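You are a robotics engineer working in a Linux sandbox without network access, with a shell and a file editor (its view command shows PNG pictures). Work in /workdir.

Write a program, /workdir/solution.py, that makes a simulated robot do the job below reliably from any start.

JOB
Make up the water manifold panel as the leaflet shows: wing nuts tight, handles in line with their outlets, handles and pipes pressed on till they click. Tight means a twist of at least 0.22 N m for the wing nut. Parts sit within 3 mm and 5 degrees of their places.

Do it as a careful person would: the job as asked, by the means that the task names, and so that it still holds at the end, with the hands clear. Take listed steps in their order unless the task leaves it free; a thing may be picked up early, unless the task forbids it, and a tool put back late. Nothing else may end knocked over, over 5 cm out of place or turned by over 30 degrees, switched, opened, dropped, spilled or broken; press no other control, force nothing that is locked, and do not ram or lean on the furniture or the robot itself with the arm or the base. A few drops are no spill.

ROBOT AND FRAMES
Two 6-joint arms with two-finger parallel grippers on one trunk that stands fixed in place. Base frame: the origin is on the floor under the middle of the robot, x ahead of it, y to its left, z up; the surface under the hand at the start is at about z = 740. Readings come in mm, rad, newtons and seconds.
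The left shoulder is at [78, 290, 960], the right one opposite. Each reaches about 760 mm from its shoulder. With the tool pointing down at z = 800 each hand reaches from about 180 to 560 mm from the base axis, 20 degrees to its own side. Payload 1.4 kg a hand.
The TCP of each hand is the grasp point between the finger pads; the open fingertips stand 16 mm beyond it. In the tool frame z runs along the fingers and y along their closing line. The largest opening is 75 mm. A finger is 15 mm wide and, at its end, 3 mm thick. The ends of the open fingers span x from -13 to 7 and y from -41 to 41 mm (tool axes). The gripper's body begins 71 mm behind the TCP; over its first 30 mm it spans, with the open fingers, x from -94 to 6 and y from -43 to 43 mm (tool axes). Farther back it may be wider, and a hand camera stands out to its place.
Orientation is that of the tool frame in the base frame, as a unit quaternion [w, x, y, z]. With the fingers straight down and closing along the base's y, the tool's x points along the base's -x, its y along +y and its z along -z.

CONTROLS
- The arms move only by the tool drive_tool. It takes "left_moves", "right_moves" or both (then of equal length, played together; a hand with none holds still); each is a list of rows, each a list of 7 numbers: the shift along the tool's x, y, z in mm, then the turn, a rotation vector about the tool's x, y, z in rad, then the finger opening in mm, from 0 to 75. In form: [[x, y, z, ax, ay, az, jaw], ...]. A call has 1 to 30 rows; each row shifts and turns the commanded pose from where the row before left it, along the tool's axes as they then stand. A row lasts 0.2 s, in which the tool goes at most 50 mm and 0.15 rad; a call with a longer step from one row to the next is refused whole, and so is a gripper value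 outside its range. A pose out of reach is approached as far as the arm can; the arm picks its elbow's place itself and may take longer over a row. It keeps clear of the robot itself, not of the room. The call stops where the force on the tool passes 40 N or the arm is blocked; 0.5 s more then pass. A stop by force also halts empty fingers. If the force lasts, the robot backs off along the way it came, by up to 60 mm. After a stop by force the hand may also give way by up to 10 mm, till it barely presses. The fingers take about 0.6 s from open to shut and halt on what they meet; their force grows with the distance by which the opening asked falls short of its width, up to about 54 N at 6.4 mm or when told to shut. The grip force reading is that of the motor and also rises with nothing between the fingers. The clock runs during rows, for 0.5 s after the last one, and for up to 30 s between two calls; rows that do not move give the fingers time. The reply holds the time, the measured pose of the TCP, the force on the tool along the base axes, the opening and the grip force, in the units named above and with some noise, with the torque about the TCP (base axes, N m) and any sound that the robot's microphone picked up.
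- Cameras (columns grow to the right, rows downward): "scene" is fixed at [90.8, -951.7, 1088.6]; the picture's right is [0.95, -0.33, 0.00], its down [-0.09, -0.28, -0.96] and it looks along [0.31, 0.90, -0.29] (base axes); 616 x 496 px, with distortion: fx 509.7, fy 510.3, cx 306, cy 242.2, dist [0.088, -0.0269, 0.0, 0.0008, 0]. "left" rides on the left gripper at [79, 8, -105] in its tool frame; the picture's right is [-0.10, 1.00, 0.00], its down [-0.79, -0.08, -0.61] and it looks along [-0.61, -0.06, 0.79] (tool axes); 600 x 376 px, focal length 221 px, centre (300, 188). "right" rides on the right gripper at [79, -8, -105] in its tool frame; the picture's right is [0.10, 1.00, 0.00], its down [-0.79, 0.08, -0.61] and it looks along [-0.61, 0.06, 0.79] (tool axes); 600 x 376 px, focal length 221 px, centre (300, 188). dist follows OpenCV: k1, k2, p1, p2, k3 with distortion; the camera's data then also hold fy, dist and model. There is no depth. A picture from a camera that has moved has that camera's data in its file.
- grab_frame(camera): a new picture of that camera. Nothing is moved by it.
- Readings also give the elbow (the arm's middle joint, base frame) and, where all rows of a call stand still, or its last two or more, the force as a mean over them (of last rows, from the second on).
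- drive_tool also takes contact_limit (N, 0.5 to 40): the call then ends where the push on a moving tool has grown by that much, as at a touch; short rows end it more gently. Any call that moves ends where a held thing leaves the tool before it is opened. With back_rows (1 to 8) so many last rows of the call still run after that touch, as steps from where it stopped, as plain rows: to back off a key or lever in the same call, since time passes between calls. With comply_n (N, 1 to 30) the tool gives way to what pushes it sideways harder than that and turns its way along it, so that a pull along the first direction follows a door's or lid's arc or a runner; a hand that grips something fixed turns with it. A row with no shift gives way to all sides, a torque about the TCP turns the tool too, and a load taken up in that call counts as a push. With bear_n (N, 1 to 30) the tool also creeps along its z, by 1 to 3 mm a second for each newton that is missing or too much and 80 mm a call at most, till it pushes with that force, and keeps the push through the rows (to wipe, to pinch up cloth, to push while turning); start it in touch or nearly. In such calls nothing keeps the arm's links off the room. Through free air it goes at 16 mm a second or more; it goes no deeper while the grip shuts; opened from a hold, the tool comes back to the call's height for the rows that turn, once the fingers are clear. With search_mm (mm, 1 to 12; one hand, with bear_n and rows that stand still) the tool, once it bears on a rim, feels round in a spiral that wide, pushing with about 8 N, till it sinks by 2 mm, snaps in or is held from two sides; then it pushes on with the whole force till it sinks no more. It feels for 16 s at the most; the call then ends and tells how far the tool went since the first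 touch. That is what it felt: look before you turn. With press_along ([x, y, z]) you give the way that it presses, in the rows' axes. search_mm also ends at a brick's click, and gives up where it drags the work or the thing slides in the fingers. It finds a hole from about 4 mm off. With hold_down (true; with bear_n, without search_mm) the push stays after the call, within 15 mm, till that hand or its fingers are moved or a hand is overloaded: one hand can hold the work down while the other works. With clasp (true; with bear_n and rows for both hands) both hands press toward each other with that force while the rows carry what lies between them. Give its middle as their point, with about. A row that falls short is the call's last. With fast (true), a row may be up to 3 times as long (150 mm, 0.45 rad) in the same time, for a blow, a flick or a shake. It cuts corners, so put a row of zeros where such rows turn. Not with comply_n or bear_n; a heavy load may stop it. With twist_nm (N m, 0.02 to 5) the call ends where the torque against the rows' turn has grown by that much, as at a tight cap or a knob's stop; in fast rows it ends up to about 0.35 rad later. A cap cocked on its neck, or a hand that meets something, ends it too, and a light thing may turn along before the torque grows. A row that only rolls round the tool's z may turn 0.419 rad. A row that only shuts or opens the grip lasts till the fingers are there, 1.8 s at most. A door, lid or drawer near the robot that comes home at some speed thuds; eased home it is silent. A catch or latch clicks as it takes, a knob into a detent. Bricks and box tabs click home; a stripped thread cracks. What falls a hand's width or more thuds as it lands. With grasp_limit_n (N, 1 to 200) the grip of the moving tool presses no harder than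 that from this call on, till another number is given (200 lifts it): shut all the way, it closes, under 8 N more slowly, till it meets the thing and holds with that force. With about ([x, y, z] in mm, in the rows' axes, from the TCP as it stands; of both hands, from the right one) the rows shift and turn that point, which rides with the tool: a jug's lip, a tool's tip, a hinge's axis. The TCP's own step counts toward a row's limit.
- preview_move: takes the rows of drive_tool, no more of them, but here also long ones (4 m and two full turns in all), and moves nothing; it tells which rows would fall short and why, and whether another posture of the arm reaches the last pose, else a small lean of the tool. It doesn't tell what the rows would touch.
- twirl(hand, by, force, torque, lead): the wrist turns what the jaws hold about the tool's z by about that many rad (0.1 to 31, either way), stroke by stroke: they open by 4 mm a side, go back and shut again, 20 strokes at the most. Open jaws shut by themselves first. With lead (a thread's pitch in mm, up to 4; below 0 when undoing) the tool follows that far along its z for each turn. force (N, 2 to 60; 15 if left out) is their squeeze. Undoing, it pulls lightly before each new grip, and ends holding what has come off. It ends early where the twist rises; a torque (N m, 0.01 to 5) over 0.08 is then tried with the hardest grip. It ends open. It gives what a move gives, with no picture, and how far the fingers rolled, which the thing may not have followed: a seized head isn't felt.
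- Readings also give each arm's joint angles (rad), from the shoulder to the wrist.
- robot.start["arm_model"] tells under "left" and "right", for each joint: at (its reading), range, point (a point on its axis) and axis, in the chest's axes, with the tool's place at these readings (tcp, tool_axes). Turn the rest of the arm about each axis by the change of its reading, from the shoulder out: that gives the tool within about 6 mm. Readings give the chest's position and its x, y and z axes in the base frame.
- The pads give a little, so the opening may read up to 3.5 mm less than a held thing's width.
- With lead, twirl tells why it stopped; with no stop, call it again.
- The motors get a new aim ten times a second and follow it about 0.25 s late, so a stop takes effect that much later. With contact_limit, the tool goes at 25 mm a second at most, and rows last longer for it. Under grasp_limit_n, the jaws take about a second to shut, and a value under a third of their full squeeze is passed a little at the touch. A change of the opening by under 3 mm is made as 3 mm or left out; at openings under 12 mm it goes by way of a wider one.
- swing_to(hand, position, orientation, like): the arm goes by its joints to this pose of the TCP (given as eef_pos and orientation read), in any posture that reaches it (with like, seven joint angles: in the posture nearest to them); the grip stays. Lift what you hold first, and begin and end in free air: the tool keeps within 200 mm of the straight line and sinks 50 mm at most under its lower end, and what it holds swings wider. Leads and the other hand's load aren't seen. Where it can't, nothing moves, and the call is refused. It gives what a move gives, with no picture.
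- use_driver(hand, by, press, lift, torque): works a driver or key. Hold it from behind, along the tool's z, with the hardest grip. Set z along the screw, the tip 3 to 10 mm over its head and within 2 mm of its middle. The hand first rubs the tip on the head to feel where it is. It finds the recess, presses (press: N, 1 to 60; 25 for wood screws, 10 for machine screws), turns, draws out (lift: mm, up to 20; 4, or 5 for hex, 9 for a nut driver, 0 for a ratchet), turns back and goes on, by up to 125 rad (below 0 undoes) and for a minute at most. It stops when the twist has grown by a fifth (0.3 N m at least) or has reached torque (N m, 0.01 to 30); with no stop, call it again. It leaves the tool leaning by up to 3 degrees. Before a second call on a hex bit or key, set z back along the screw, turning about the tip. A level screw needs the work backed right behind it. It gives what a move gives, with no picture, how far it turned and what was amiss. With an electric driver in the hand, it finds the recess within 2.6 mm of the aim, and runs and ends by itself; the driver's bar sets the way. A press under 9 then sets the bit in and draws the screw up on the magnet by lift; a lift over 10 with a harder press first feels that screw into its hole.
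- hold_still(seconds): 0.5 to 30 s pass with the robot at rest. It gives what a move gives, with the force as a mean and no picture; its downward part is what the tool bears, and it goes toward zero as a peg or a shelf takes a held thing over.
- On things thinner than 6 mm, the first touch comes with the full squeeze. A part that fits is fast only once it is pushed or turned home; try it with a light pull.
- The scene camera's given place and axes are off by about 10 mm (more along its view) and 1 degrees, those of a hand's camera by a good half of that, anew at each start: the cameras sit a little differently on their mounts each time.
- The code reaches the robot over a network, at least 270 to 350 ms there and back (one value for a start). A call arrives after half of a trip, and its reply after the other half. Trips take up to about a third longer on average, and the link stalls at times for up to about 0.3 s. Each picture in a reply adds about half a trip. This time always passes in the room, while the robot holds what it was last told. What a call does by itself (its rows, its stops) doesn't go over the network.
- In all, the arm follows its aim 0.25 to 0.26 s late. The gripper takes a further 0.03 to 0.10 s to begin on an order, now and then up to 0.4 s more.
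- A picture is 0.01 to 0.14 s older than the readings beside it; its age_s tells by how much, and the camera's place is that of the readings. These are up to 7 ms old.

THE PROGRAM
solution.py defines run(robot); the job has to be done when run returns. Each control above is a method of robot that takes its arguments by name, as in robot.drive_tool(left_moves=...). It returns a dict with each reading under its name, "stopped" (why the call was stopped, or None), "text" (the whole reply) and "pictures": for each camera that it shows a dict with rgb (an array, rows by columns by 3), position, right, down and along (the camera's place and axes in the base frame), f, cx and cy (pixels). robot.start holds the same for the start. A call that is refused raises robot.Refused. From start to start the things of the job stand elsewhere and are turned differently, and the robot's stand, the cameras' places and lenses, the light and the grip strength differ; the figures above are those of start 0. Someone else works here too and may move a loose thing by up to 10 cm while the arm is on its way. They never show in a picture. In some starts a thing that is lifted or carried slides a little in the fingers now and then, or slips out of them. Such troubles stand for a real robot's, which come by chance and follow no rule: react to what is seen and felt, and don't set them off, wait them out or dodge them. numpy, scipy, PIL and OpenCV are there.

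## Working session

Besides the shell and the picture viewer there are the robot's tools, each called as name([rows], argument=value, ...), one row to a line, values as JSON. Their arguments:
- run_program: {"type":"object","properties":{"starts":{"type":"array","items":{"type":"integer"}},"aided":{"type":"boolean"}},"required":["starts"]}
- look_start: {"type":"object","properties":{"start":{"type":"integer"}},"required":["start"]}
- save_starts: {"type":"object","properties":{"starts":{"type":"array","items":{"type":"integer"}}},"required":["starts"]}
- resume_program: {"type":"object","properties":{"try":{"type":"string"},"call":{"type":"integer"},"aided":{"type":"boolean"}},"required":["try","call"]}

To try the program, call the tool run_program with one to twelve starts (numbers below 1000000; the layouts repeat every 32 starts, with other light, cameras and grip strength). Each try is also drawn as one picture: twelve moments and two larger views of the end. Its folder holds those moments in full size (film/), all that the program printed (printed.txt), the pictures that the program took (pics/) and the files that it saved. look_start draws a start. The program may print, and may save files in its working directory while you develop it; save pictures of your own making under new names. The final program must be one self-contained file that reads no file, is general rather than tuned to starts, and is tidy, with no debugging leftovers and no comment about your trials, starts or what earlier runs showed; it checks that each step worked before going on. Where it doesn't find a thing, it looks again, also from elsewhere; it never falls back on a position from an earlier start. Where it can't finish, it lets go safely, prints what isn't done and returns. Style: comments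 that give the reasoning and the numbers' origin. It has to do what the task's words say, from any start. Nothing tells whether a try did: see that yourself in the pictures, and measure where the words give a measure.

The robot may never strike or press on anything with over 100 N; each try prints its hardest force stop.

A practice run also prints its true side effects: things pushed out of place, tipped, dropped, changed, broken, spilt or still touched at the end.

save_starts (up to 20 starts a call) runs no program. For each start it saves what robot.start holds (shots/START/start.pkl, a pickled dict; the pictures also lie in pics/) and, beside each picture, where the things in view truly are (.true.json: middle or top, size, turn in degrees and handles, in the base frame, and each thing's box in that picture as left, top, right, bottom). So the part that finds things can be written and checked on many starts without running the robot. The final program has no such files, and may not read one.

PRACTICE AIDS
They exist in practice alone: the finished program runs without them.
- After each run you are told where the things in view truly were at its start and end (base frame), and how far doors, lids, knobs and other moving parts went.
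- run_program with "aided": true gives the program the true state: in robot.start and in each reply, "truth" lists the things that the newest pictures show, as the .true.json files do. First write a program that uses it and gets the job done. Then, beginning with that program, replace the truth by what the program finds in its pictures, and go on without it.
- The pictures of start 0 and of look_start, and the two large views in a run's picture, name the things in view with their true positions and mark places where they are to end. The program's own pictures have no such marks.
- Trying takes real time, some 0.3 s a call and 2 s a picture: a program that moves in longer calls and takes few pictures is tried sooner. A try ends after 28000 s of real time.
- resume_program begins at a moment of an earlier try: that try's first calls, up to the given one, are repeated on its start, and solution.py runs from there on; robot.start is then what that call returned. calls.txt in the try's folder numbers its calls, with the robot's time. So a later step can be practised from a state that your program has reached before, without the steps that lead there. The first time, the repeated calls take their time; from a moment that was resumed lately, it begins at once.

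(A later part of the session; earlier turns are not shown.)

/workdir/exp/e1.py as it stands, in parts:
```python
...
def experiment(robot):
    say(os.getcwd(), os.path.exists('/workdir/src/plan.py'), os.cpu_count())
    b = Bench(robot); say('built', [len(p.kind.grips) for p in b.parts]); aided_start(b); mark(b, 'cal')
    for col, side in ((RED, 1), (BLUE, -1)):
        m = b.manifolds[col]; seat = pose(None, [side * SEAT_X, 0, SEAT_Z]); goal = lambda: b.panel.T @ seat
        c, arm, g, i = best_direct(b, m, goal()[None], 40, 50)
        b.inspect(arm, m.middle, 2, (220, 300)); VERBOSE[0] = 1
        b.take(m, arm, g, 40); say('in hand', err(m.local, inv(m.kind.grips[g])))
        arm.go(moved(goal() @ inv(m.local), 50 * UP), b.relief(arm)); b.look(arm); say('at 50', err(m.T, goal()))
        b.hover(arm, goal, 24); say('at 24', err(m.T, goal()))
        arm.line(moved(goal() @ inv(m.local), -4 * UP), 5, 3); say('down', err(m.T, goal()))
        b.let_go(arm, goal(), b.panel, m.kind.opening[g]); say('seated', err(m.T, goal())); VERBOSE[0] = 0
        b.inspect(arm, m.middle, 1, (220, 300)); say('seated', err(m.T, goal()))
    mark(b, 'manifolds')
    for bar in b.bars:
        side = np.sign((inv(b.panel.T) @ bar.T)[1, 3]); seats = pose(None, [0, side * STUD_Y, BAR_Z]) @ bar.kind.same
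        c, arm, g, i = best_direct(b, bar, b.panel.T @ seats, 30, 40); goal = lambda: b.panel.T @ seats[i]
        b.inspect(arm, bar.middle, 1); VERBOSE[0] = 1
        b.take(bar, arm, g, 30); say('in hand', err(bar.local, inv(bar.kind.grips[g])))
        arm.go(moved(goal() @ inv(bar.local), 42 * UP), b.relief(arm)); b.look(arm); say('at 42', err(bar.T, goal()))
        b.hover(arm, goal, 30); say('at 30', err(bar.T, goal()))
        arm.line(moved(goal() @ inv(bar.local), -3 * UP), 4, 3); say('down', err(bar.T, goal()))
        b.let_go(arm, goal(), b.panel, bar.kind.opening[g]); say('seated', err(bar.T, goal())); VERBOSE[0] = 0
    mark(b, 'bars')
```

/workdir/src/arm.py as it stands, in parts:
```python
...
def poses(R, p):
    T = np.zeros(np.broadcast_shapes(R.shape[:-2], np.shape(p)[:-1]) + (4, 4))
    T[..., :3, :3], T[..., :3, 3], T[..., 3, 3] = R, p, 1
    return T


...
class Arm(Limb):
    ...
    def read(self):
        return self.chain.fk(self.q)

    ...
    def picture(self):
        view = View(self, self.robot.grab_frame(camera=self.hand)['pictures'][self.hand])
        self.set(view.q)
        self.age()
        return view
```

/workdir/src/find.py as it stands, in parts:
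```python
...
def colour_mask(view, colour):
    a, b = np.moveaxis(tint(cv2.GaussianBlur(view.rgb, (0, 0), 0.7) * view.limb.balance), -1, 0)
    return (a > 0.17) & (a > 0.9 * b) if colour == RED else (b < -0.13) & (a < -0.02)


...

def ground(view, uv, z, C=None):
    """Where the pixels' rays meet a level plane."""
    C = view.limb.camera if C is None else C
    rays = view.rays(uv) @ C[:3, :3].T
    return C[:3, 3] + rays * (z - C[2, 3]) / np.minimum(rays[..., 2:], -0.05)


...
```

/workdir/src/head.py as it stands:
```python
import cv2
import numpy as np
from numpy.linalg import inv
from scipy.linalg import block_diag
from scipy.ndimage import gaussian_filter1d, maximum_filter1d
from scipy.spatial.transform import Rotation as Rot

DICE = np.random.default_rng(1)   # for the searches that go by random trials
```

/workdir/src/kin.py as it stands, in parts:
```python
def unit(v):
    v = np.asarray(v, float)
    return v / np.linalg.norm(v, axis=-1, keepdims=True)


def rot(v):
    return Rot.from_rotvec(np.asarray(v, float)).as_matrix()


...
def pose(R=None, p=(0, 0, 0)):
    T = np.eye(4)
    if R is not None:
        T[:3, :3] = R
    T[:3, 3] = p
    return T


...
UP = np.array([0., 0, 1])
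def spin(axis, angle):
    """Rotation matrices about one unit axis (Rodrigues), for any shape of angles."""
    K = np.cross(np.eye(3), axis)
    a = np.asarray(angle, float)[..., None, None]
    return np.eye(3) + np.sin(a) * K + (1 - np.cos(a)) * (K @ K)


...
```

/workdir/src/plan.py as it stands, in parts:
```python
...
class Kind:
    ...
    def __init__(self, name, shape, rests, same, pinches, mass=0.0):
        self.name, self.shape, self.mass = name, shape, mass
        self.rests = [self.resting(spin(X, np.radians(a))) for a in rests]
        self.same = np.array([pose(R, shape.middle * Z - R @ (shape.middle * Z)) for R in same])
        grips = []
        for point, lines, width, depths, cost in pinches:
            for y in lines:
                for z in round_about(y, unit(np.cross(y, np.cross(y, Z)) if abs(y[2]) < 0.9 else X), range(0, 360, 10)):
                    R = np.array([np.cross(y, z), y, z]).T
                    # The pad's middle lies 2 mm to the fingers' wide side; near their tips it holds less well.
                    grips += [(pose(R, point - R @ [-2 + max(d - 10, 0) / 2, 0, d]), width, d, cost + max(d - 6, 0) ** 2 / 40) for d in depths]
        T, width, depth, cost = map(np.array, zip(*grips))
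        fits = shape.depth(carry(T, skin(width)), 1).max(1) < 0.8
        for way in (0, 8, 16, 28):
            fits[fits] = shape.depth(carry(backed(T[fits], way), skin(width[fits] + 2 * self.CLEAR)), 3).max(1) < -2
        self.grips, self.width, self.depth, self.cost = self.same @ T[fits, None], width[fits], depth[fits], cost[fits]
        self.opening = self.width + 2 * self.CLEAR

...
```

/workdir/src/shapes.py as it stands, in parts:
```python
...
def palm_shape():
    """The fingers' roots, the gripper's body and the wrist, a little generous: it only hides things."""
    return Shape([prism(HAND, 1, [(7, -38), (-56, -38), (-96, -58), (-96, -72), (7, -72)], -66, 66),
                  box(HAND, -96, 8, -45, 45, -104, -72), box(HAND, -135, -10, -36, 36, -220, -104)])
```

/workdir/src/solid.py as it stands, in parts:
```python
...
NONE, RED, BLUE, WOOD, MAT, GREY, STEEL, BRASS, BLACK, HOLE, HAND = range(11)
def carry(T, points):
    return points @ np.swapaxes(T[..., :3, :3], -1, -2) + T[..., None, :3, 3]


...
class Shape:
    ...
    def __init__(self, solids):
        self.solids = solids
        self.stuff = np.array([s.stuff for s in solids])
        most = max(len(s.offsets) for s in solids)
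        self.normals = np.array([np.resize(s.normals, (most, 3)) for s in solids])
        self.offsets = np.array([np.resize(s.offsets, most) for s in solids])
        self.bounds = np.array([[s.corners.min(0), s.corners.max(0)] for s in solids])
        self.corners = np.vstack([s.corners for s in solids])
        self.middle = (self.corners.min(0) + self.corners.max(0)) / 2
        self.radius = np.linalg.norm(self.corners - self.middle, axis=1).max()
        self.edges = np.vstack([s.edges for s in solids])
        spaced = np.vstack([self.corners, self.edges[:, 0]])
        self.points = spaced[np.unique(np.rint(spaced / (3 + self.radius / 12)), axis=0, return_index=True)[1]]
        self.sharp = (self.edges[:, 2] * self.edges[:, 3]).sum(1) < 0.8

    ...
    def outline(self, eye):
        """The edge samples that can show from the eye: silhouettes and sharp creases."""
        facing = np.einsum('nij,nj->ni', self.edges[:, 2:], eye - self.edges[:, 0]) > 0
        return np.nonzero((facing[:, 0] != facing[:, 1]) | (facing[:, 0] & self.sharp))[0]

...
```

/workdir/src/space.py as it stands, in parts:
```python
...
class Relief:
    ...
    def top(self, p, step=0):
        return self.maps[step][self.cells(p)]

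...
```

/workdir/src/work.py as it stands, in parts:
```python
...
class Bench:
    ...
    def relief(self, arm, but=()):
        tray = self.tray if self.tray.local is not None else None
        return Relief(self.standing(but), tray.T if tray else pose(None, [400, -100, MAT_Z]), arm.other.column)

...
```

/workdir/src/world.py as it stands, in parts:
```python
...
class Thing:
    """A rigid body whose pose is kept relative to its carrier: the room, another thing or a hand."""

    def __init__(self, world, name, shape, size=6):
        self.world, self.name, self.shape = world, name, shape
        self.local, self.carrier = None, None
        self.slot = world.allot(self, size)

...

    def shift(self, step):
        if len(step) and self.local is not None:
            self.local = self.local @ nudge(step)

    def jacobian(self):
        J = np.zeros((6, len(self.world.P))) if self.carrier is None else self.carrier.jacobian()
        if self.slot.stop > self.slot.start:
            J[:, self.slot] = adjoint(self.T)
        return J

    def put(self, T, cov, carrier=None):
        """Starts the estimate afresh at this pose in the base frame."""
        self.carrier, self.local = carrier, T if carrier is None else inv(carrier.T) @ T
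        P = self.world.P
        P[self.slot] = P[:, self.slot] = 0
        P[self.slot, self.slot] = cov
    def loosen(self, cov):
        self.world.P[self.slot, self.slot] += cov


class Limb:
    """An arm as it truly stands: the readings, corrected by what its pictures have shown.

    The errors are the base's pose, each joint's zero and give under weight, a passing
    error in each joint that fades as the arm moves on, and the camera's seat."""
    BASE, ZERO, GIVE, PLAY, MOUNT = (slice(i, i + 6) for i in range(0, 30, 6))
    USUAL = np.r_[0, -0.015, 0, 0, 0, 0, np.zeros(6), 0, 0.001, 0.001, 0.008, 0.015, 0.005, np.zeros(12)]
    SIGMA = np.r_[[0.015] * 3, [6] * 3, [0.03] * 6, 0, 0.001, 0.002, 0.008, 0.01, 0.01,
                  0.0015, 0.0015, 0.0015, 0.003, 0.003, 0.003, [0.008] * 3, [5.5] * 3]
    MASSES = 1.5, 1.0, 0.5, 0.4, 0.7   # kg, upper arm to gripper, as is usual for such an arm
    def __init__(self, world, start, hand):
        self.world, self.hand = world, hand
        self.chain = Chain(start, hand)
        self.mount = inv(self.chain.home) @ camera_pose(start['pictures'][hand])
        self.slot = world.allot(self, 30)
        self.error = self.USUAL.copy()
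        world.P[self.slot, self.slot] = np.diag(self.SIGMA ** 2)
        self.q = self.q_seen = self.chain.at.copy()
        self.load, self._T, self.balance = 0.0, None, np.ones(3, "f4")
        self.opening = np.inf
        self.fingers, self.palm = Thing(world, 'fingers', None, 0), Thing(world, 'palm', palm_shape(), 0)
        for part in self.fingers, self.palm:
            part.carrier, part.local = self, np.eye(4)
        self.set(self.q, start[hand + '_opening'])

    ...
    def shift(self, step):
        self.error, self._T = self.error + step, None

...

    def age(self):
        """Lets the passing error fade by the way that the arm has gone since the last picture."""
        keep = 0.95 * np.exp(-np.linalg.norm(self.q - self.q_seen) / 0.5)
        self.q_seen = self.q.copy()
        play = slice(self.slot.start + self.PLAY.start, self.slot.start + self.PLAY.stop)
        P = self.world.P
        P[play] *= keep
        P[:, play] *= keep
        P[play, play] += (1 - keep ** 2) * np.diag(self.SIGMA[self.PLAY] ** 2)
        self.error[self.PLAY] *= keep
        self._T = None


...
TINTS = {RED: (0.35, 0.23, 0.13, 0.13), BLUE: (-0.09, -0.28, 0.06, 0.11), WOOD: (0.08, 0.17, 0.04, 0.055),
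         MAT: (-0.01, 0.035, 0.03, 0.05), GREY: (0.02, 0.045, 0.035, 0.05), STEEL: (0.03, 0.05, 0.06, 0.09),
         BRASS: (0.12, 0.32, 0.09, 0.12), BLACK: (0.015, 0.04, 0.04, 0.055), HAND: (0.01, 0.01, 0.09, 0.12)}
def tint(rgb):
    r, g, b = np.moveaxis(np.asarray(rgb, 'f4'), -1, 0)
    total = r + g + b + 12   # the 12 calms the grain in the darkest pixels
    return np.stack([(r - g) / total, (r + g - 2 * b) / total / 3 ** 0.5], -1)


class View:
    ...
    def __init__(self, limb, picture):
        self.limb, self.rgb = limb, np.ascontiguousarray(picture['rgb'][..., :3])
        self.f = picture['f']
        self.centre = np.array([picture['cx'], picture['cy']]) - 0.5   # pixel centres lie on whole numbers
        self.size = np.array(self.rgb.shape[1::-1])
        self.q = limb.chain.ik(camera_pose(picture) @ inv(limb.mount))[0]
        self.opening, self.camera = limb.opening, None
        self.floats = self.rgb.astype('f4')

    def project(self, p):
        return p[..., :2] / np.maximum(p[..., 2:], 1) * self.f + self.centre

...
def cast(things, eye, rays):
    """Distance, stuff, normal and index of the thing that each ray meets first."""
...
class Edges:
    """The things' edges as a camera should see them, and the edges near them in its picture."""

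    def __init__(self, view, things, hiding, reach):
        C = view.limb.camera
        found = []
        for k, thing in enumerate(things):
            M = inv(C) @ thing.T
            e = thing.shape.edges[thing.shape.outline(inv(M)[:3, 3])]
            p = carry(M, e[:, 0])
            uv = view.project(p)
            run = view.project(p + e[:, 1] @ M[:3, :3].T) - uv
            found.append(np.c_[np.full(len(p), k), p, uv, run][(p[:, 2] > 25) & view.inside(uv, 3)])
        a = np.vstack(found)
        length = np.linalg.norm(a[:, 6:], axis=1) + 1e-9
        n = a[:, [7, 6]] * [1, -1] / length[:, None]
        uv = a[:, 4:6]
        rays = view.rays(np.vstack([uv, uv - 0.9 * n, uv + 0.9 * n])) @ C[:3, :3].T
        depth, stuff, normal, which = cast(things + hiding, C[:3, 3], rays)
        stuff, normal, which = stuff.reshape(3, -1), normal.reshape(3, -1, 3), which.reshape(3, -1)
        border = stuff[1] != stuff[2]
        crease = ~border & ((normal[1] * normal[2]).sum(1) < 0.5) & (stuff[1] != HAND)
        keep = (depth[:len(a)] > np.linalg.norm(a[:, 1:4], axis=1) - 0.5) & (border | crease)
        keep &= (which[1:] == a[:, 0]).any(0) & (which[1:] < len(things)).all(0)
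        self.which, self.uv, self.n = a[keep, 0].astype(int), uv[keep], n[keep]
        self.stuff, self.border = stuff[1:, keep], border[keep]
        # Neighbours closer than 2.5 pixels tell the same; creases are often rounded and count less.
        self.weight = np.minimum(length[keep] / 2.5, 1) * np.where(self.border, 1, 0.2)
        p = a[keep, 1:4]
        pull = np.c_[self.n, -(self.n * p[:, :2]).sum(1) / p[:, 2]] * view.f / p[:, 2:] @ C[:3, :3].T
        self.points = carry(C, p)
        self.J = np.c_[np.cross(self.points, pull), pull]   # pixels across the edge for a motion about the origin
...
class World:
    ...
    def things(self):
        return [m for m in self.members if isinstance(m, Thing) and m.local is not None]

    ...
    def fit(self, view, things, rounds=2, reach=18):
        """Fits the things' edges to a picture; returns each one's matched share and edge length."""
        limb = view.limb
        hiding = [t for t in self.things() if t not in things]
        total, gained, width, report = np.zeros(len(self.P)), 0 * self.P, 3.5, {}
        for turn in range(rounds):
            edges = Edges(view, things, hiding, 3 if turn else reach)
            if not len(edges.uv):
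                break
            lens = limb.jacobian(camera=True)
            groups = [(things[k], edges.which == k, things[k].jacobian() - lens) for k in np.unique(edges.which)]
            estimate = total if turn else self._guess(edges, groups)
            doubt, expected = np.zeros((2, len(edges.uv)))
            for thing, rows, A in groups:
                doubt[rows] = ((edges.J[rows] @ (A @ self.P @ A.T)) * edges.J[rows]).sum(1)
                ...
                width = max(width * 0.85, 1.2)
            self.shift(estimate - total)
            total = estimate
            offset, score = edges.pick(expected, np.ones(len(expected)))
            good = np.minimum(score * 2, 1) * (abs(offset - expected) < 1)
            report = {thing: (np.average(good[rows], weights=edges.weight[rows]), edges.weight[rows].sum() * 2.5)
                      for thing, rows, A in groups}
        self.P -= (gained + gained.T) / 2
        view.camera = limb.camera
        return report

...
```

```bash
cd /workdir
cp -r src /tmp/src_old && python3 - <<'E'
s=open('/workdir/src/world.py').read()
s=s.replace('''    def __init__(self, world, name, shape, size=6):
        self.world, self.name, self.shape = world, name, shape
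''','''    def __init__(self, world, name, shape, size=6, rough=False):
        self.world, self.name, self.shape, self.rough = world, name, shape, rough
''').replace("Thing(world, 'palm', palm_shape(), 0)","Thing(world, 'palm', palm_shape(), 0, rough=True)")
s=s.replace('''    def __init__(self, view, things, hiding, reach):
        C = view.limb.camera
''','''    def __init__(self, view, things, reach):
        C, scenery = view.limb.camera, things + [t for t in view.limb.world.things() if t not in things]
''').replace("cast(things + hiding, C[:3, 3], rays)","cast(scenery, C[:3, 3], rays)")
s=s.replace("& (which[1:] < len(things)).all(0)","& ~np.array([t.rough for t in scenery] + [False])[which[1:]].any(0)")
s=s.replace("        hiding = [t for t in self.things() if t not in things]\n","").replace("Edges(view, things, hiding, 3 if turn else reach)","Edges(view, things, 3 if turn else reach)")
s=s.replace('''    def shift(self, step):
        for member in self.members:
            member.shift(step[member.slot])
''','''    def shift(self, step):
        for member in self.members:
            member.shift(step[member.slot])

    def save(self):
        return self.P.copy(), [m.error.copy() if isinstance(m, Limb) else m.local for m in self.members]

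    def restore(self, saved):
        self.P = saved[0].copy()
        for member, state in zip(self.members, saved[1]):
            if isinstance(member, Limb):
                member.shift(state - member.error)
            else:
                member.local = state
''')
s=s.replace('''    def age(self):
        """Lets the passing error fade by the way that the arm has gone since the last picture."""
        keep = 0.95 * np.exp(-np.linalg.norm(self.q - self.q_seen) / 0.5)
        self.q_seen = self.q.copy()
        play = slice(self.slot.start + self.PLAY.start, self.slot.start + self.PLAY.stop)
        P = self.world.P
        P[play] *= keep
        P[:, play] *= keep
        P[play, play] += (1 - keep ** 2) * np.diag(self.SIGMA[self.PLAY] ** 2)
        self.error[self.PLAY] *= keep
        self._T = None
''','''    def loosen(self, times):
        self.world.P[self.play, self.play] += np.diag((times * self.SIGMA[self.PLAY]) ** 2)

    def age(self):
        """Lets the passing error fade by the way that the arm has gone since the last picture."""
        keep = 0.95 * np.exp(-np.linalg.norm(self.q - self.q_seen) / 0.5)
        self.q_seen = self.q.copy()
        self.world.P[self.play] *= keep
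        self.world.P[:, self.play] *= keep
        self.loosen(np.sqrt(1 - keep ** 2))
        self.error[self.PLAY] *= keep
        self._T = None
''').replace("        self.error = self.USUAL.copy()\n","        self.play = slice(self.slot.start + self.PLAY.start, self.slot.start + self.PLAY.stop)\n        self.error = self.USUAL.copy()\n")
s=s.replace("        view.camera = limb.camera\n        return report","        return report")
s=s.replace("        self.opening, self.camera = limb.opening, None\n        self.floats = self.rgb.astype('f4')\n",'''        self.report = {}   # for each thing the share of its edges that were matched, and their length

    @property
    def floats(self):
        return self.rgb.astype('f4')

    def anchor(self, thing):
        """Keeps the camera's pose relative to a thing, so that it follows later corrections."""
        self.ground, self.local = thing, inv(thing.T) @ self.limb.camera
        self.fingers = [Ghost(part.shape, inv(thing.T) @ part.T, thing) for part in (self.limb.fingers, self.limb.palm)]

    @property
    def camera(self):
        return self.ground.T @ self.local

    def share(self, *things):
        """The matched share of these things' edges, or None where too little of them is in sight."""
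        seen = np.array([self.report[t] for t in things if t in self.report]).reshape(-1, 2)
        return np.average(seen[:, 0], weights=seen[:, 1]) if seen[:, 1].sum() > 25 else None
''')
s=s.replace('''class Limb:
''','''class Ghost:
    """A shape at a pose relative to a thing, outside the filter."""

    def __init__(self, shape, local, carrier):
        self.shape, self.local, self.carrier = shape, local, carrier

    @property
    def T(self):
        return self.carrier.T @ self.local


class Limb:
''',1)
open('/workdir/src/world.py','w').write(s)

s=open('/workdir/src/find.py').read()
s=s.replace('''def ground(view, uv, z, C=None):
    """Where the pixels' rays meet a level plane."""
    C = view.limb.camera if C is None else C
''','''def ground(view, uv, z):
    """Where the pixels' rays meet a level plane."""
    C = view.limb.camera
''')
s+='''

def slopes(rgb):
    """The picture's gradients as a tensor (uu, uv, vv) of trace 1, and how much of an edge each pixel is."""
    smooth = cv2.GaussianBlur(rgb, (0, 0), 0.7)
    u, v = (cv2.Sobel(smooth, cv2.CV_32F, *order, scale=1 / 8) for order in ((1, 0), (0, 1)))
    tensor = np.array([u * u, u * v, v * v]).sum(3)
    size = tensor[0] + tensor[2] + 1e-6
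    return tensor / size, size / (size + (2 + 0.025 * smooth.sum(2)) ** 2), size / cv2.dilate(size, None)


def clues(views, things, stuff, points):
    """How much the pictures show at each point that the known things don't explain: that colour, or any edges."""
    total, count = np.zeros((2,) + points.shape[:-1])
    for view in views:
        C, size = view.camera, view.size // 4
        uv = np.mgrid[:size[1], :size[0]][::-1].reshape(2, -1).T * 4 + 1.5
        _, seen, normal, _ = cast(things + view.fingers, C[:3, 3], view.rays(uv) @ C[:3, :3].T)
        seen, upward = seen.reshape(size[::-1]).astype('u1'), normal[:, 2].reshape(size[::-1]) > 0.9
        if stuff in (RED, BLUE):
            sign, known = colour_mask(view, stuff), np.isin(seen, (stuff, HAND))
        else:
            sign = slopes(view.floats)[1] ** 2
            known = (seen != NONE) & ~(np.isin(seen, (MAT, WOOD)) & upward) | (cv2.dilate(seen, None) != seen)
        known = cv2.dilate(known.astype('u1'), None)
        p = carry(inv(C), points)
        uv = view.project(p)
        inside = view.inside(uv, 4) & (p[..., 2] > 40)
        u, v = np.moveaxis(np.rint(uv).astype(int) * inside[..., None], -1, 0)
        weight = inside * (known[v // 4, u // 4] == 0) * (250 / np.linalg.norm(p, axis=-1)) ** 4
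        total, count = total + weight * sign[v, u], count + weight
    return total / (count + 0.1)


class Pattern:
    """A shape's visible edges as seen from all sides, so that many poses can be tried at once."""
    SIDES, SAMPLES = 260, 56

    def __init__(self, shape):
        self.shape, self.own = shape, shape.stuff[0]
        k = np.arange(self.SIDES) + 0.5
        z, a = 1 - 2 * k / self.SIDES, k * np.pi * (3 - 5 ** 0.5)
        self.sides = np.c_[np.sqrt(1 - z * z) * [np.cos(a), np.sin(a)] .__class__([0]) if 0 else np.sqrt(1 - z * z) * np.cos(a), np.sqrt(1 - z * z) * np.sin(a), z]
        self.rows, self.length = np.zeros((self.SIDES, self.SAMPLES, 7), 'f4'), np.zeros(self.SIDES)

    def _learn(self, side):
        shape = self.shape
        eye = shape.middle + self.sides[side] * (170 + shape.radius)
        p, run = np.moveaxis(shape.edges[shape.outline(eye), :2], 1, 0)
        across = np.cross(run, unit(p - eye))
        length = np.linalg.norm(across, axis=1) + 1e-9
        step = 0.5 * across / length[:, None]
        depth, stuff, normal = (a.reshape(3, len(p), -1) for a in shape.cast(eye, unit(np.vstack([p, p - step, p + step]) - eye)))
        border, crease = (stuff[1] != stuff[2])[:, 0], (normal[1] * normal[2]).sum(1) < 0.5
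        weight = np.cumsum(length * np.where(border, 1, 0.3 * crease) * (depth[0, :, 0] > np.linalg.norm(p - eye, axis=1) - 0.5))
        inner = (stuff[1:] == self.own)[..., 0]
        rows = np.c_[p, run * np.where(inner[1], -1, 1)[:, None], border & inner.any(0)]
        self.rows[side] = rows[np.searchsorted(weight, (np.arange(self.SAMPLES) + 0.5) / self.SAMPLES * weight[-1])]
        self.length[side] = weight[-1]

    def seen_from(self, eyes):
        """For each eye: samples (point, way along the edge, whether the own stuff ends there) and their length."""
        side = ((eyes - self.shape.middle) @ self.sides.T).argmax(1)
        for k in np.unique(side[self.length[side] == 0]):
            self._learn(k)
        return self.rows[side], self.length[side]


class Patch:
    """The piece of a picture round a point, as tables of how well an edge of each direction fits at each pixel."""
    WAYS, WIDTHS = 16, (3.5, 2.2, 1.3, 0.7)

    def __init__(self, view, pattern, point, reach, things):
        self.pattern, self.from_base = pattern, inv(view.camera)
        p = carry(self.from_base, point[None])[0]
        pixels = view.f * np.linalg.norm(p) / p[2] ** 2   # to the mm, at the most
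        scale = min(1, 70 / (pixels * pattern.shape.radius))
        half = int((pattern.shape.radius + reach) * pixels * scale) + 6
        self.f, self.centre = view.f * scale, (view.centre - view.project(p)) * scale + half
        grid = np.mgrid[:2 * half + 1, :2 * half + 1][::-1].transpose(1, 2, 0)
        uv = ((grid - self.centre) / scale + view.centre).astype('f4')
        rgb = cv2.GaussianBlur(view.floats, (0, 0), 0.5 / scale) if scale < 0.8 else view.floats
        rgb = cv2.remap(rgb, uv, None, cv2.INTER_CUBIC, borderMode=cv2.BORDER_REPLICATE).clip(0)
        tensor, edge, ridge = slopes(rgb)
        # What stands in front of the point's level hides it; there a pose is neither right nor wrong.
        C, coarse = view.camera, uv[::3, ::3]
        rays = view.rays(coarse.reshape(-1, 2)) @ C[:3, :3].T
        depth, stuff = cast(things + view.fingers, C[:3, 3], rays)[:2]
        hidden = (np.minimum(depth, 1e4) * rays[:, 2] + C[2, 3] > point[2] + 4) & (depth < np.linalg.norm(p) + 10) | (stuff == HAND)
        hidden = cv2.dilate(hidden.reshape(coarse.shape[:2]).astype('u1'), np.ones((2, 2)))
        self.open = (hidden[grid[..., 1] // 3, grid[..., 0] // 3] == 0) & view.inside(uv)
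        self.open[[0, -1]] = self.open[:, [0, -1]] = False
        usual = np.array(TINTS[pattern.own], 'f4')
        off = (tint(cv2.GaussianBlur(rgb, (0, 0), 0.7) * view.limb.balance) - usual[:2]) / usual[2:]
        suits = (0.08 + np.exp(-0.5 * (off ** 2).sum(2))).clip(0, 0.5) / 0.5
        tables = []
        for a in np.arange(self.WAYS) * 2 * np.pi / self.WAYS:
            c, s = np.cos(a), np.sin(a)
            plain = edge * ridge ** 0.5 * (tensor[0] * c * c + 2 * tensor[1] * c * s + tensor[2] * s * s) ** 4
            inner, outer = (np.roll(suits, (k * round(2.2 * s), k * round(2.2 * c)), (0, 1)) for k in (1, -1))
            tables += [plain, plain * inner * (1 - 0.6 * outer * (pattern.own in (RED, BLUE)))]
        tables = np.stack(tables, -1).astype('f4')
        self.tables = [cv2.GaussianBlur(cv2.dilate(tables, np.ones((2 * int(w) + 1,) * 2)), (0, 0), 0.5 + w / 2.5) for w in self.WIDTHS]

    def match(self, T, level):
        """For each pose: the mean fit of its edges where they are in sight, and their length in mm."""
        A = (self.from_base @ T).astype('f4')
        rows, length = self.pattern.seen_from(-np.einsum('nji,nj->ni', A[:, :3, :3], A[:, :3, 3]))
        p, run = carry(A, rows[..., :3]), rows[..., 3:6] @ A[:, :3, :3].transpose(0, 2, 1)
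        flat = p[..., :2] / np.maximum(p[..., 2:], 1)
        run = run[..., :2] - flat * run[..., 2:]
        way = np.rint(np.arctan2(-run[..., 0], run[..., 1]) * (self.WAYS / 2 / np.pi)).astype('i4') % self.WAYS
        u, v = np.moveaxis(np.rint(flat * self.f + self.centre).astype('i4').clip(0, len(self.open) - 1), -1, 0)
        seen = self.open[v, u]
        fit = self.tables[level][v, u, 2 * way + rows[..., 6].astype('i4')]
        return (fit * seen).sum(1) / seen.sum(1).clip(1), length * seen.mean(1)


class Search:
    """Finds a part's pose near a point: random poses, the best of them varied in ever smaller steps."""
    CHANCE = 0.2   # the fit that edges reach by luck

    def __init__(self, views, kind, point, reach, things):
        self.kind, self.point, self.reach = kind, point, reach
        patches = []
        for view in views:
            p = carry(inv(view.camera), point[None])[0]
            if p[2] > 50 and view.inside(view.project(p), 4):
                patches.append((np.linalg.norm(p) ** 2 / p[2], view))
        patches = [Patch(view, kind.pattern, point, reach, things) for _, view in sorted(patches, key=lambda pair: pair[0])[:4]]
        self.patches = sorted(patches, key=lambda patch: -patch.open.mean() * patch.f / patch.distance)[:3]

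    def merit(self, T, level):
        return sum((fit - self.CHANCE) * length for fit, length in (patch.match(T, level) for patch in self.patches))

    def share(self, T):
        fit, length = np.array([patch.match(T[None], 2) for patch in self.patches]).reshape(-1, 2).T
        return fit @ length / max(length.sum(), 6 * self.kind.shape.radius)

    def _vary(self, T, free, size):
        """Copies of poses, turned about the vertical and shifted; the free ones in all six ways."""
        shape = self.kind.shape
        step = DICE.normal(size=(len(T), 6)) * size * DICE.uniform(0.3, 1.3, (len(T), 1))
        step[:, [0, 1, 5]] *= np.where(free[:, None], 1, [0, 0, 0.15])
        R, middle = rot(step[:, :3] * 1.3 / shape.radius) @ T[:, :3, :3], carry(T, shape.middle[None])[:, 0]
        return poses(R, middle + step[:, 3:] - R @ shape.middle)

    def refine(self, T, free, first=0):
        """The best pose that these lead to, and whether it is a free one."""
        pixel = min(patch.distance / patch.f for patch in self.patches)
        for level, keep, brood in ((0, 90, 20), (1, 50, 30), (1, 30, 40), (2, 20, 50), (2, 14, 60), (3, 10, 80), (3, 6, 80))[first:]:
            merit = self.merit(T, level)
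            best = np.argsort(-merit * np.where(free, 0.9, 1))[:keep]   # a free pose has more ways to fit by luck
            T, free = T[best], free[best]
            young = self._vary(np.repeat(T, brood, 0), np.repeat(free, brood), 0.9 * Patch.WIDTHS[level] * pixel)
            young[::brood] = T
            T = young[self.merit(young, level).reshape(-1, brood).argmax(1) + brood * np.arange(len(T))]
            if keep == 30:   # a part that looks much the same either way up must be tried both ways
                T, free = np.concatenate([T, T[:10] @ self.kind.flip]), np.r_[free, free[:10]]
        best = (self.merit(T, 3) * np.where(free, 0.9, 1)).argmax()
        return T[best], free[best]

    def lying(self, relief, count=5000):
        """The best pose that rests on what is there: as on a plane, or at any tilt where the ground has a step."""
        shape = self.kind.shape
        xy = self.point[:2] + DICE.normal(size=(count, 2)) * self.reach / 2.2
        R = spin(UP, DICE.uniform(0, 2 * np.pi, count)) @ np.array(self.kind.rests)[DICE.integers(len(self.kind.rests), size=count), :3, :3]
        heights = relief.top(xy[:200] + DICE.normal(size=(200, 2)) * min(shape.radius / 3, 8))
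        free = (np.ptp(heights) > 5) & (np.arange(count) % 2 == 0)
        R = rot(DICE.normal(size=(count, 3)) * [1, 1, 0] * min(12 / shape.radius, 0.5) * free[:, None]) @ R
        p = (shape.hull - shape.middle).astype('f4') @ R.transpose(0, 2, 1).astype('f4')
        z = (relief.top(xy[:, None] + 0.88 * p[..., :2]) - p[..., 2]).max(1)
        return self.refine(poses(R, np.c_[xy, z] - R @ shape.middle), free)
'''
s=s.replace("np.c_[np.sqrt(1 - z * z) * [np.cos(a), np.sin(a)] .__class__([0]) if 0 else np.sqrt(1 - z * z) * np.cos(a), np.sqrt(1 - z * z) * np.sin(a), z]","np.c_[np.sqrt(1 - z * z) * np.cos(a), np.sqrt(1 - z * z) * np.sin(a), z]")
s=s.replace("        pixels = view.f * np.linalg.norm(p) / p[2] ** 2   # to the mm, at the most\n","        self.distance = np.linalg.norm(p)\n        pixels = view.f * self.distance / p[2] ** 2   # to the mm, at the most\n").replace("(depth < np.linalg.norm(p) + 10)","(depth < self.distance + 10)")
open('/workdir/src/find.py','w').write(s)

s=open('/workdir/src/solid.py').read()
s=s.replace("        self.sharp =","        self.hull = self.corners[ConvexHull(self.corners).vertices]\n        self.sharp =")
open('/workdir/src/solid.py','w').write(s)
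s=open('/workdir/src/head.py').read()
s=s.replace("from scipy.spatial.transform","from scipy.spatial import ConvexHull\nfrom scipy.spatial.transform")
open('/workdir/src/head.py','w').write(s)
s=open('/workdir/src/plan.py').read()
s=s.replace("        grips = []\n        for point","        self.flip = pose(spin(X, np.pi), shape.middle - spin(X, np.pi) @ shape.middle)\n        self.pattern = Pattern(shape)\n        grips = []\n        for point")
open('/workdir/src/plan.py','w').write(s)
E
```

```text
(no output)
```

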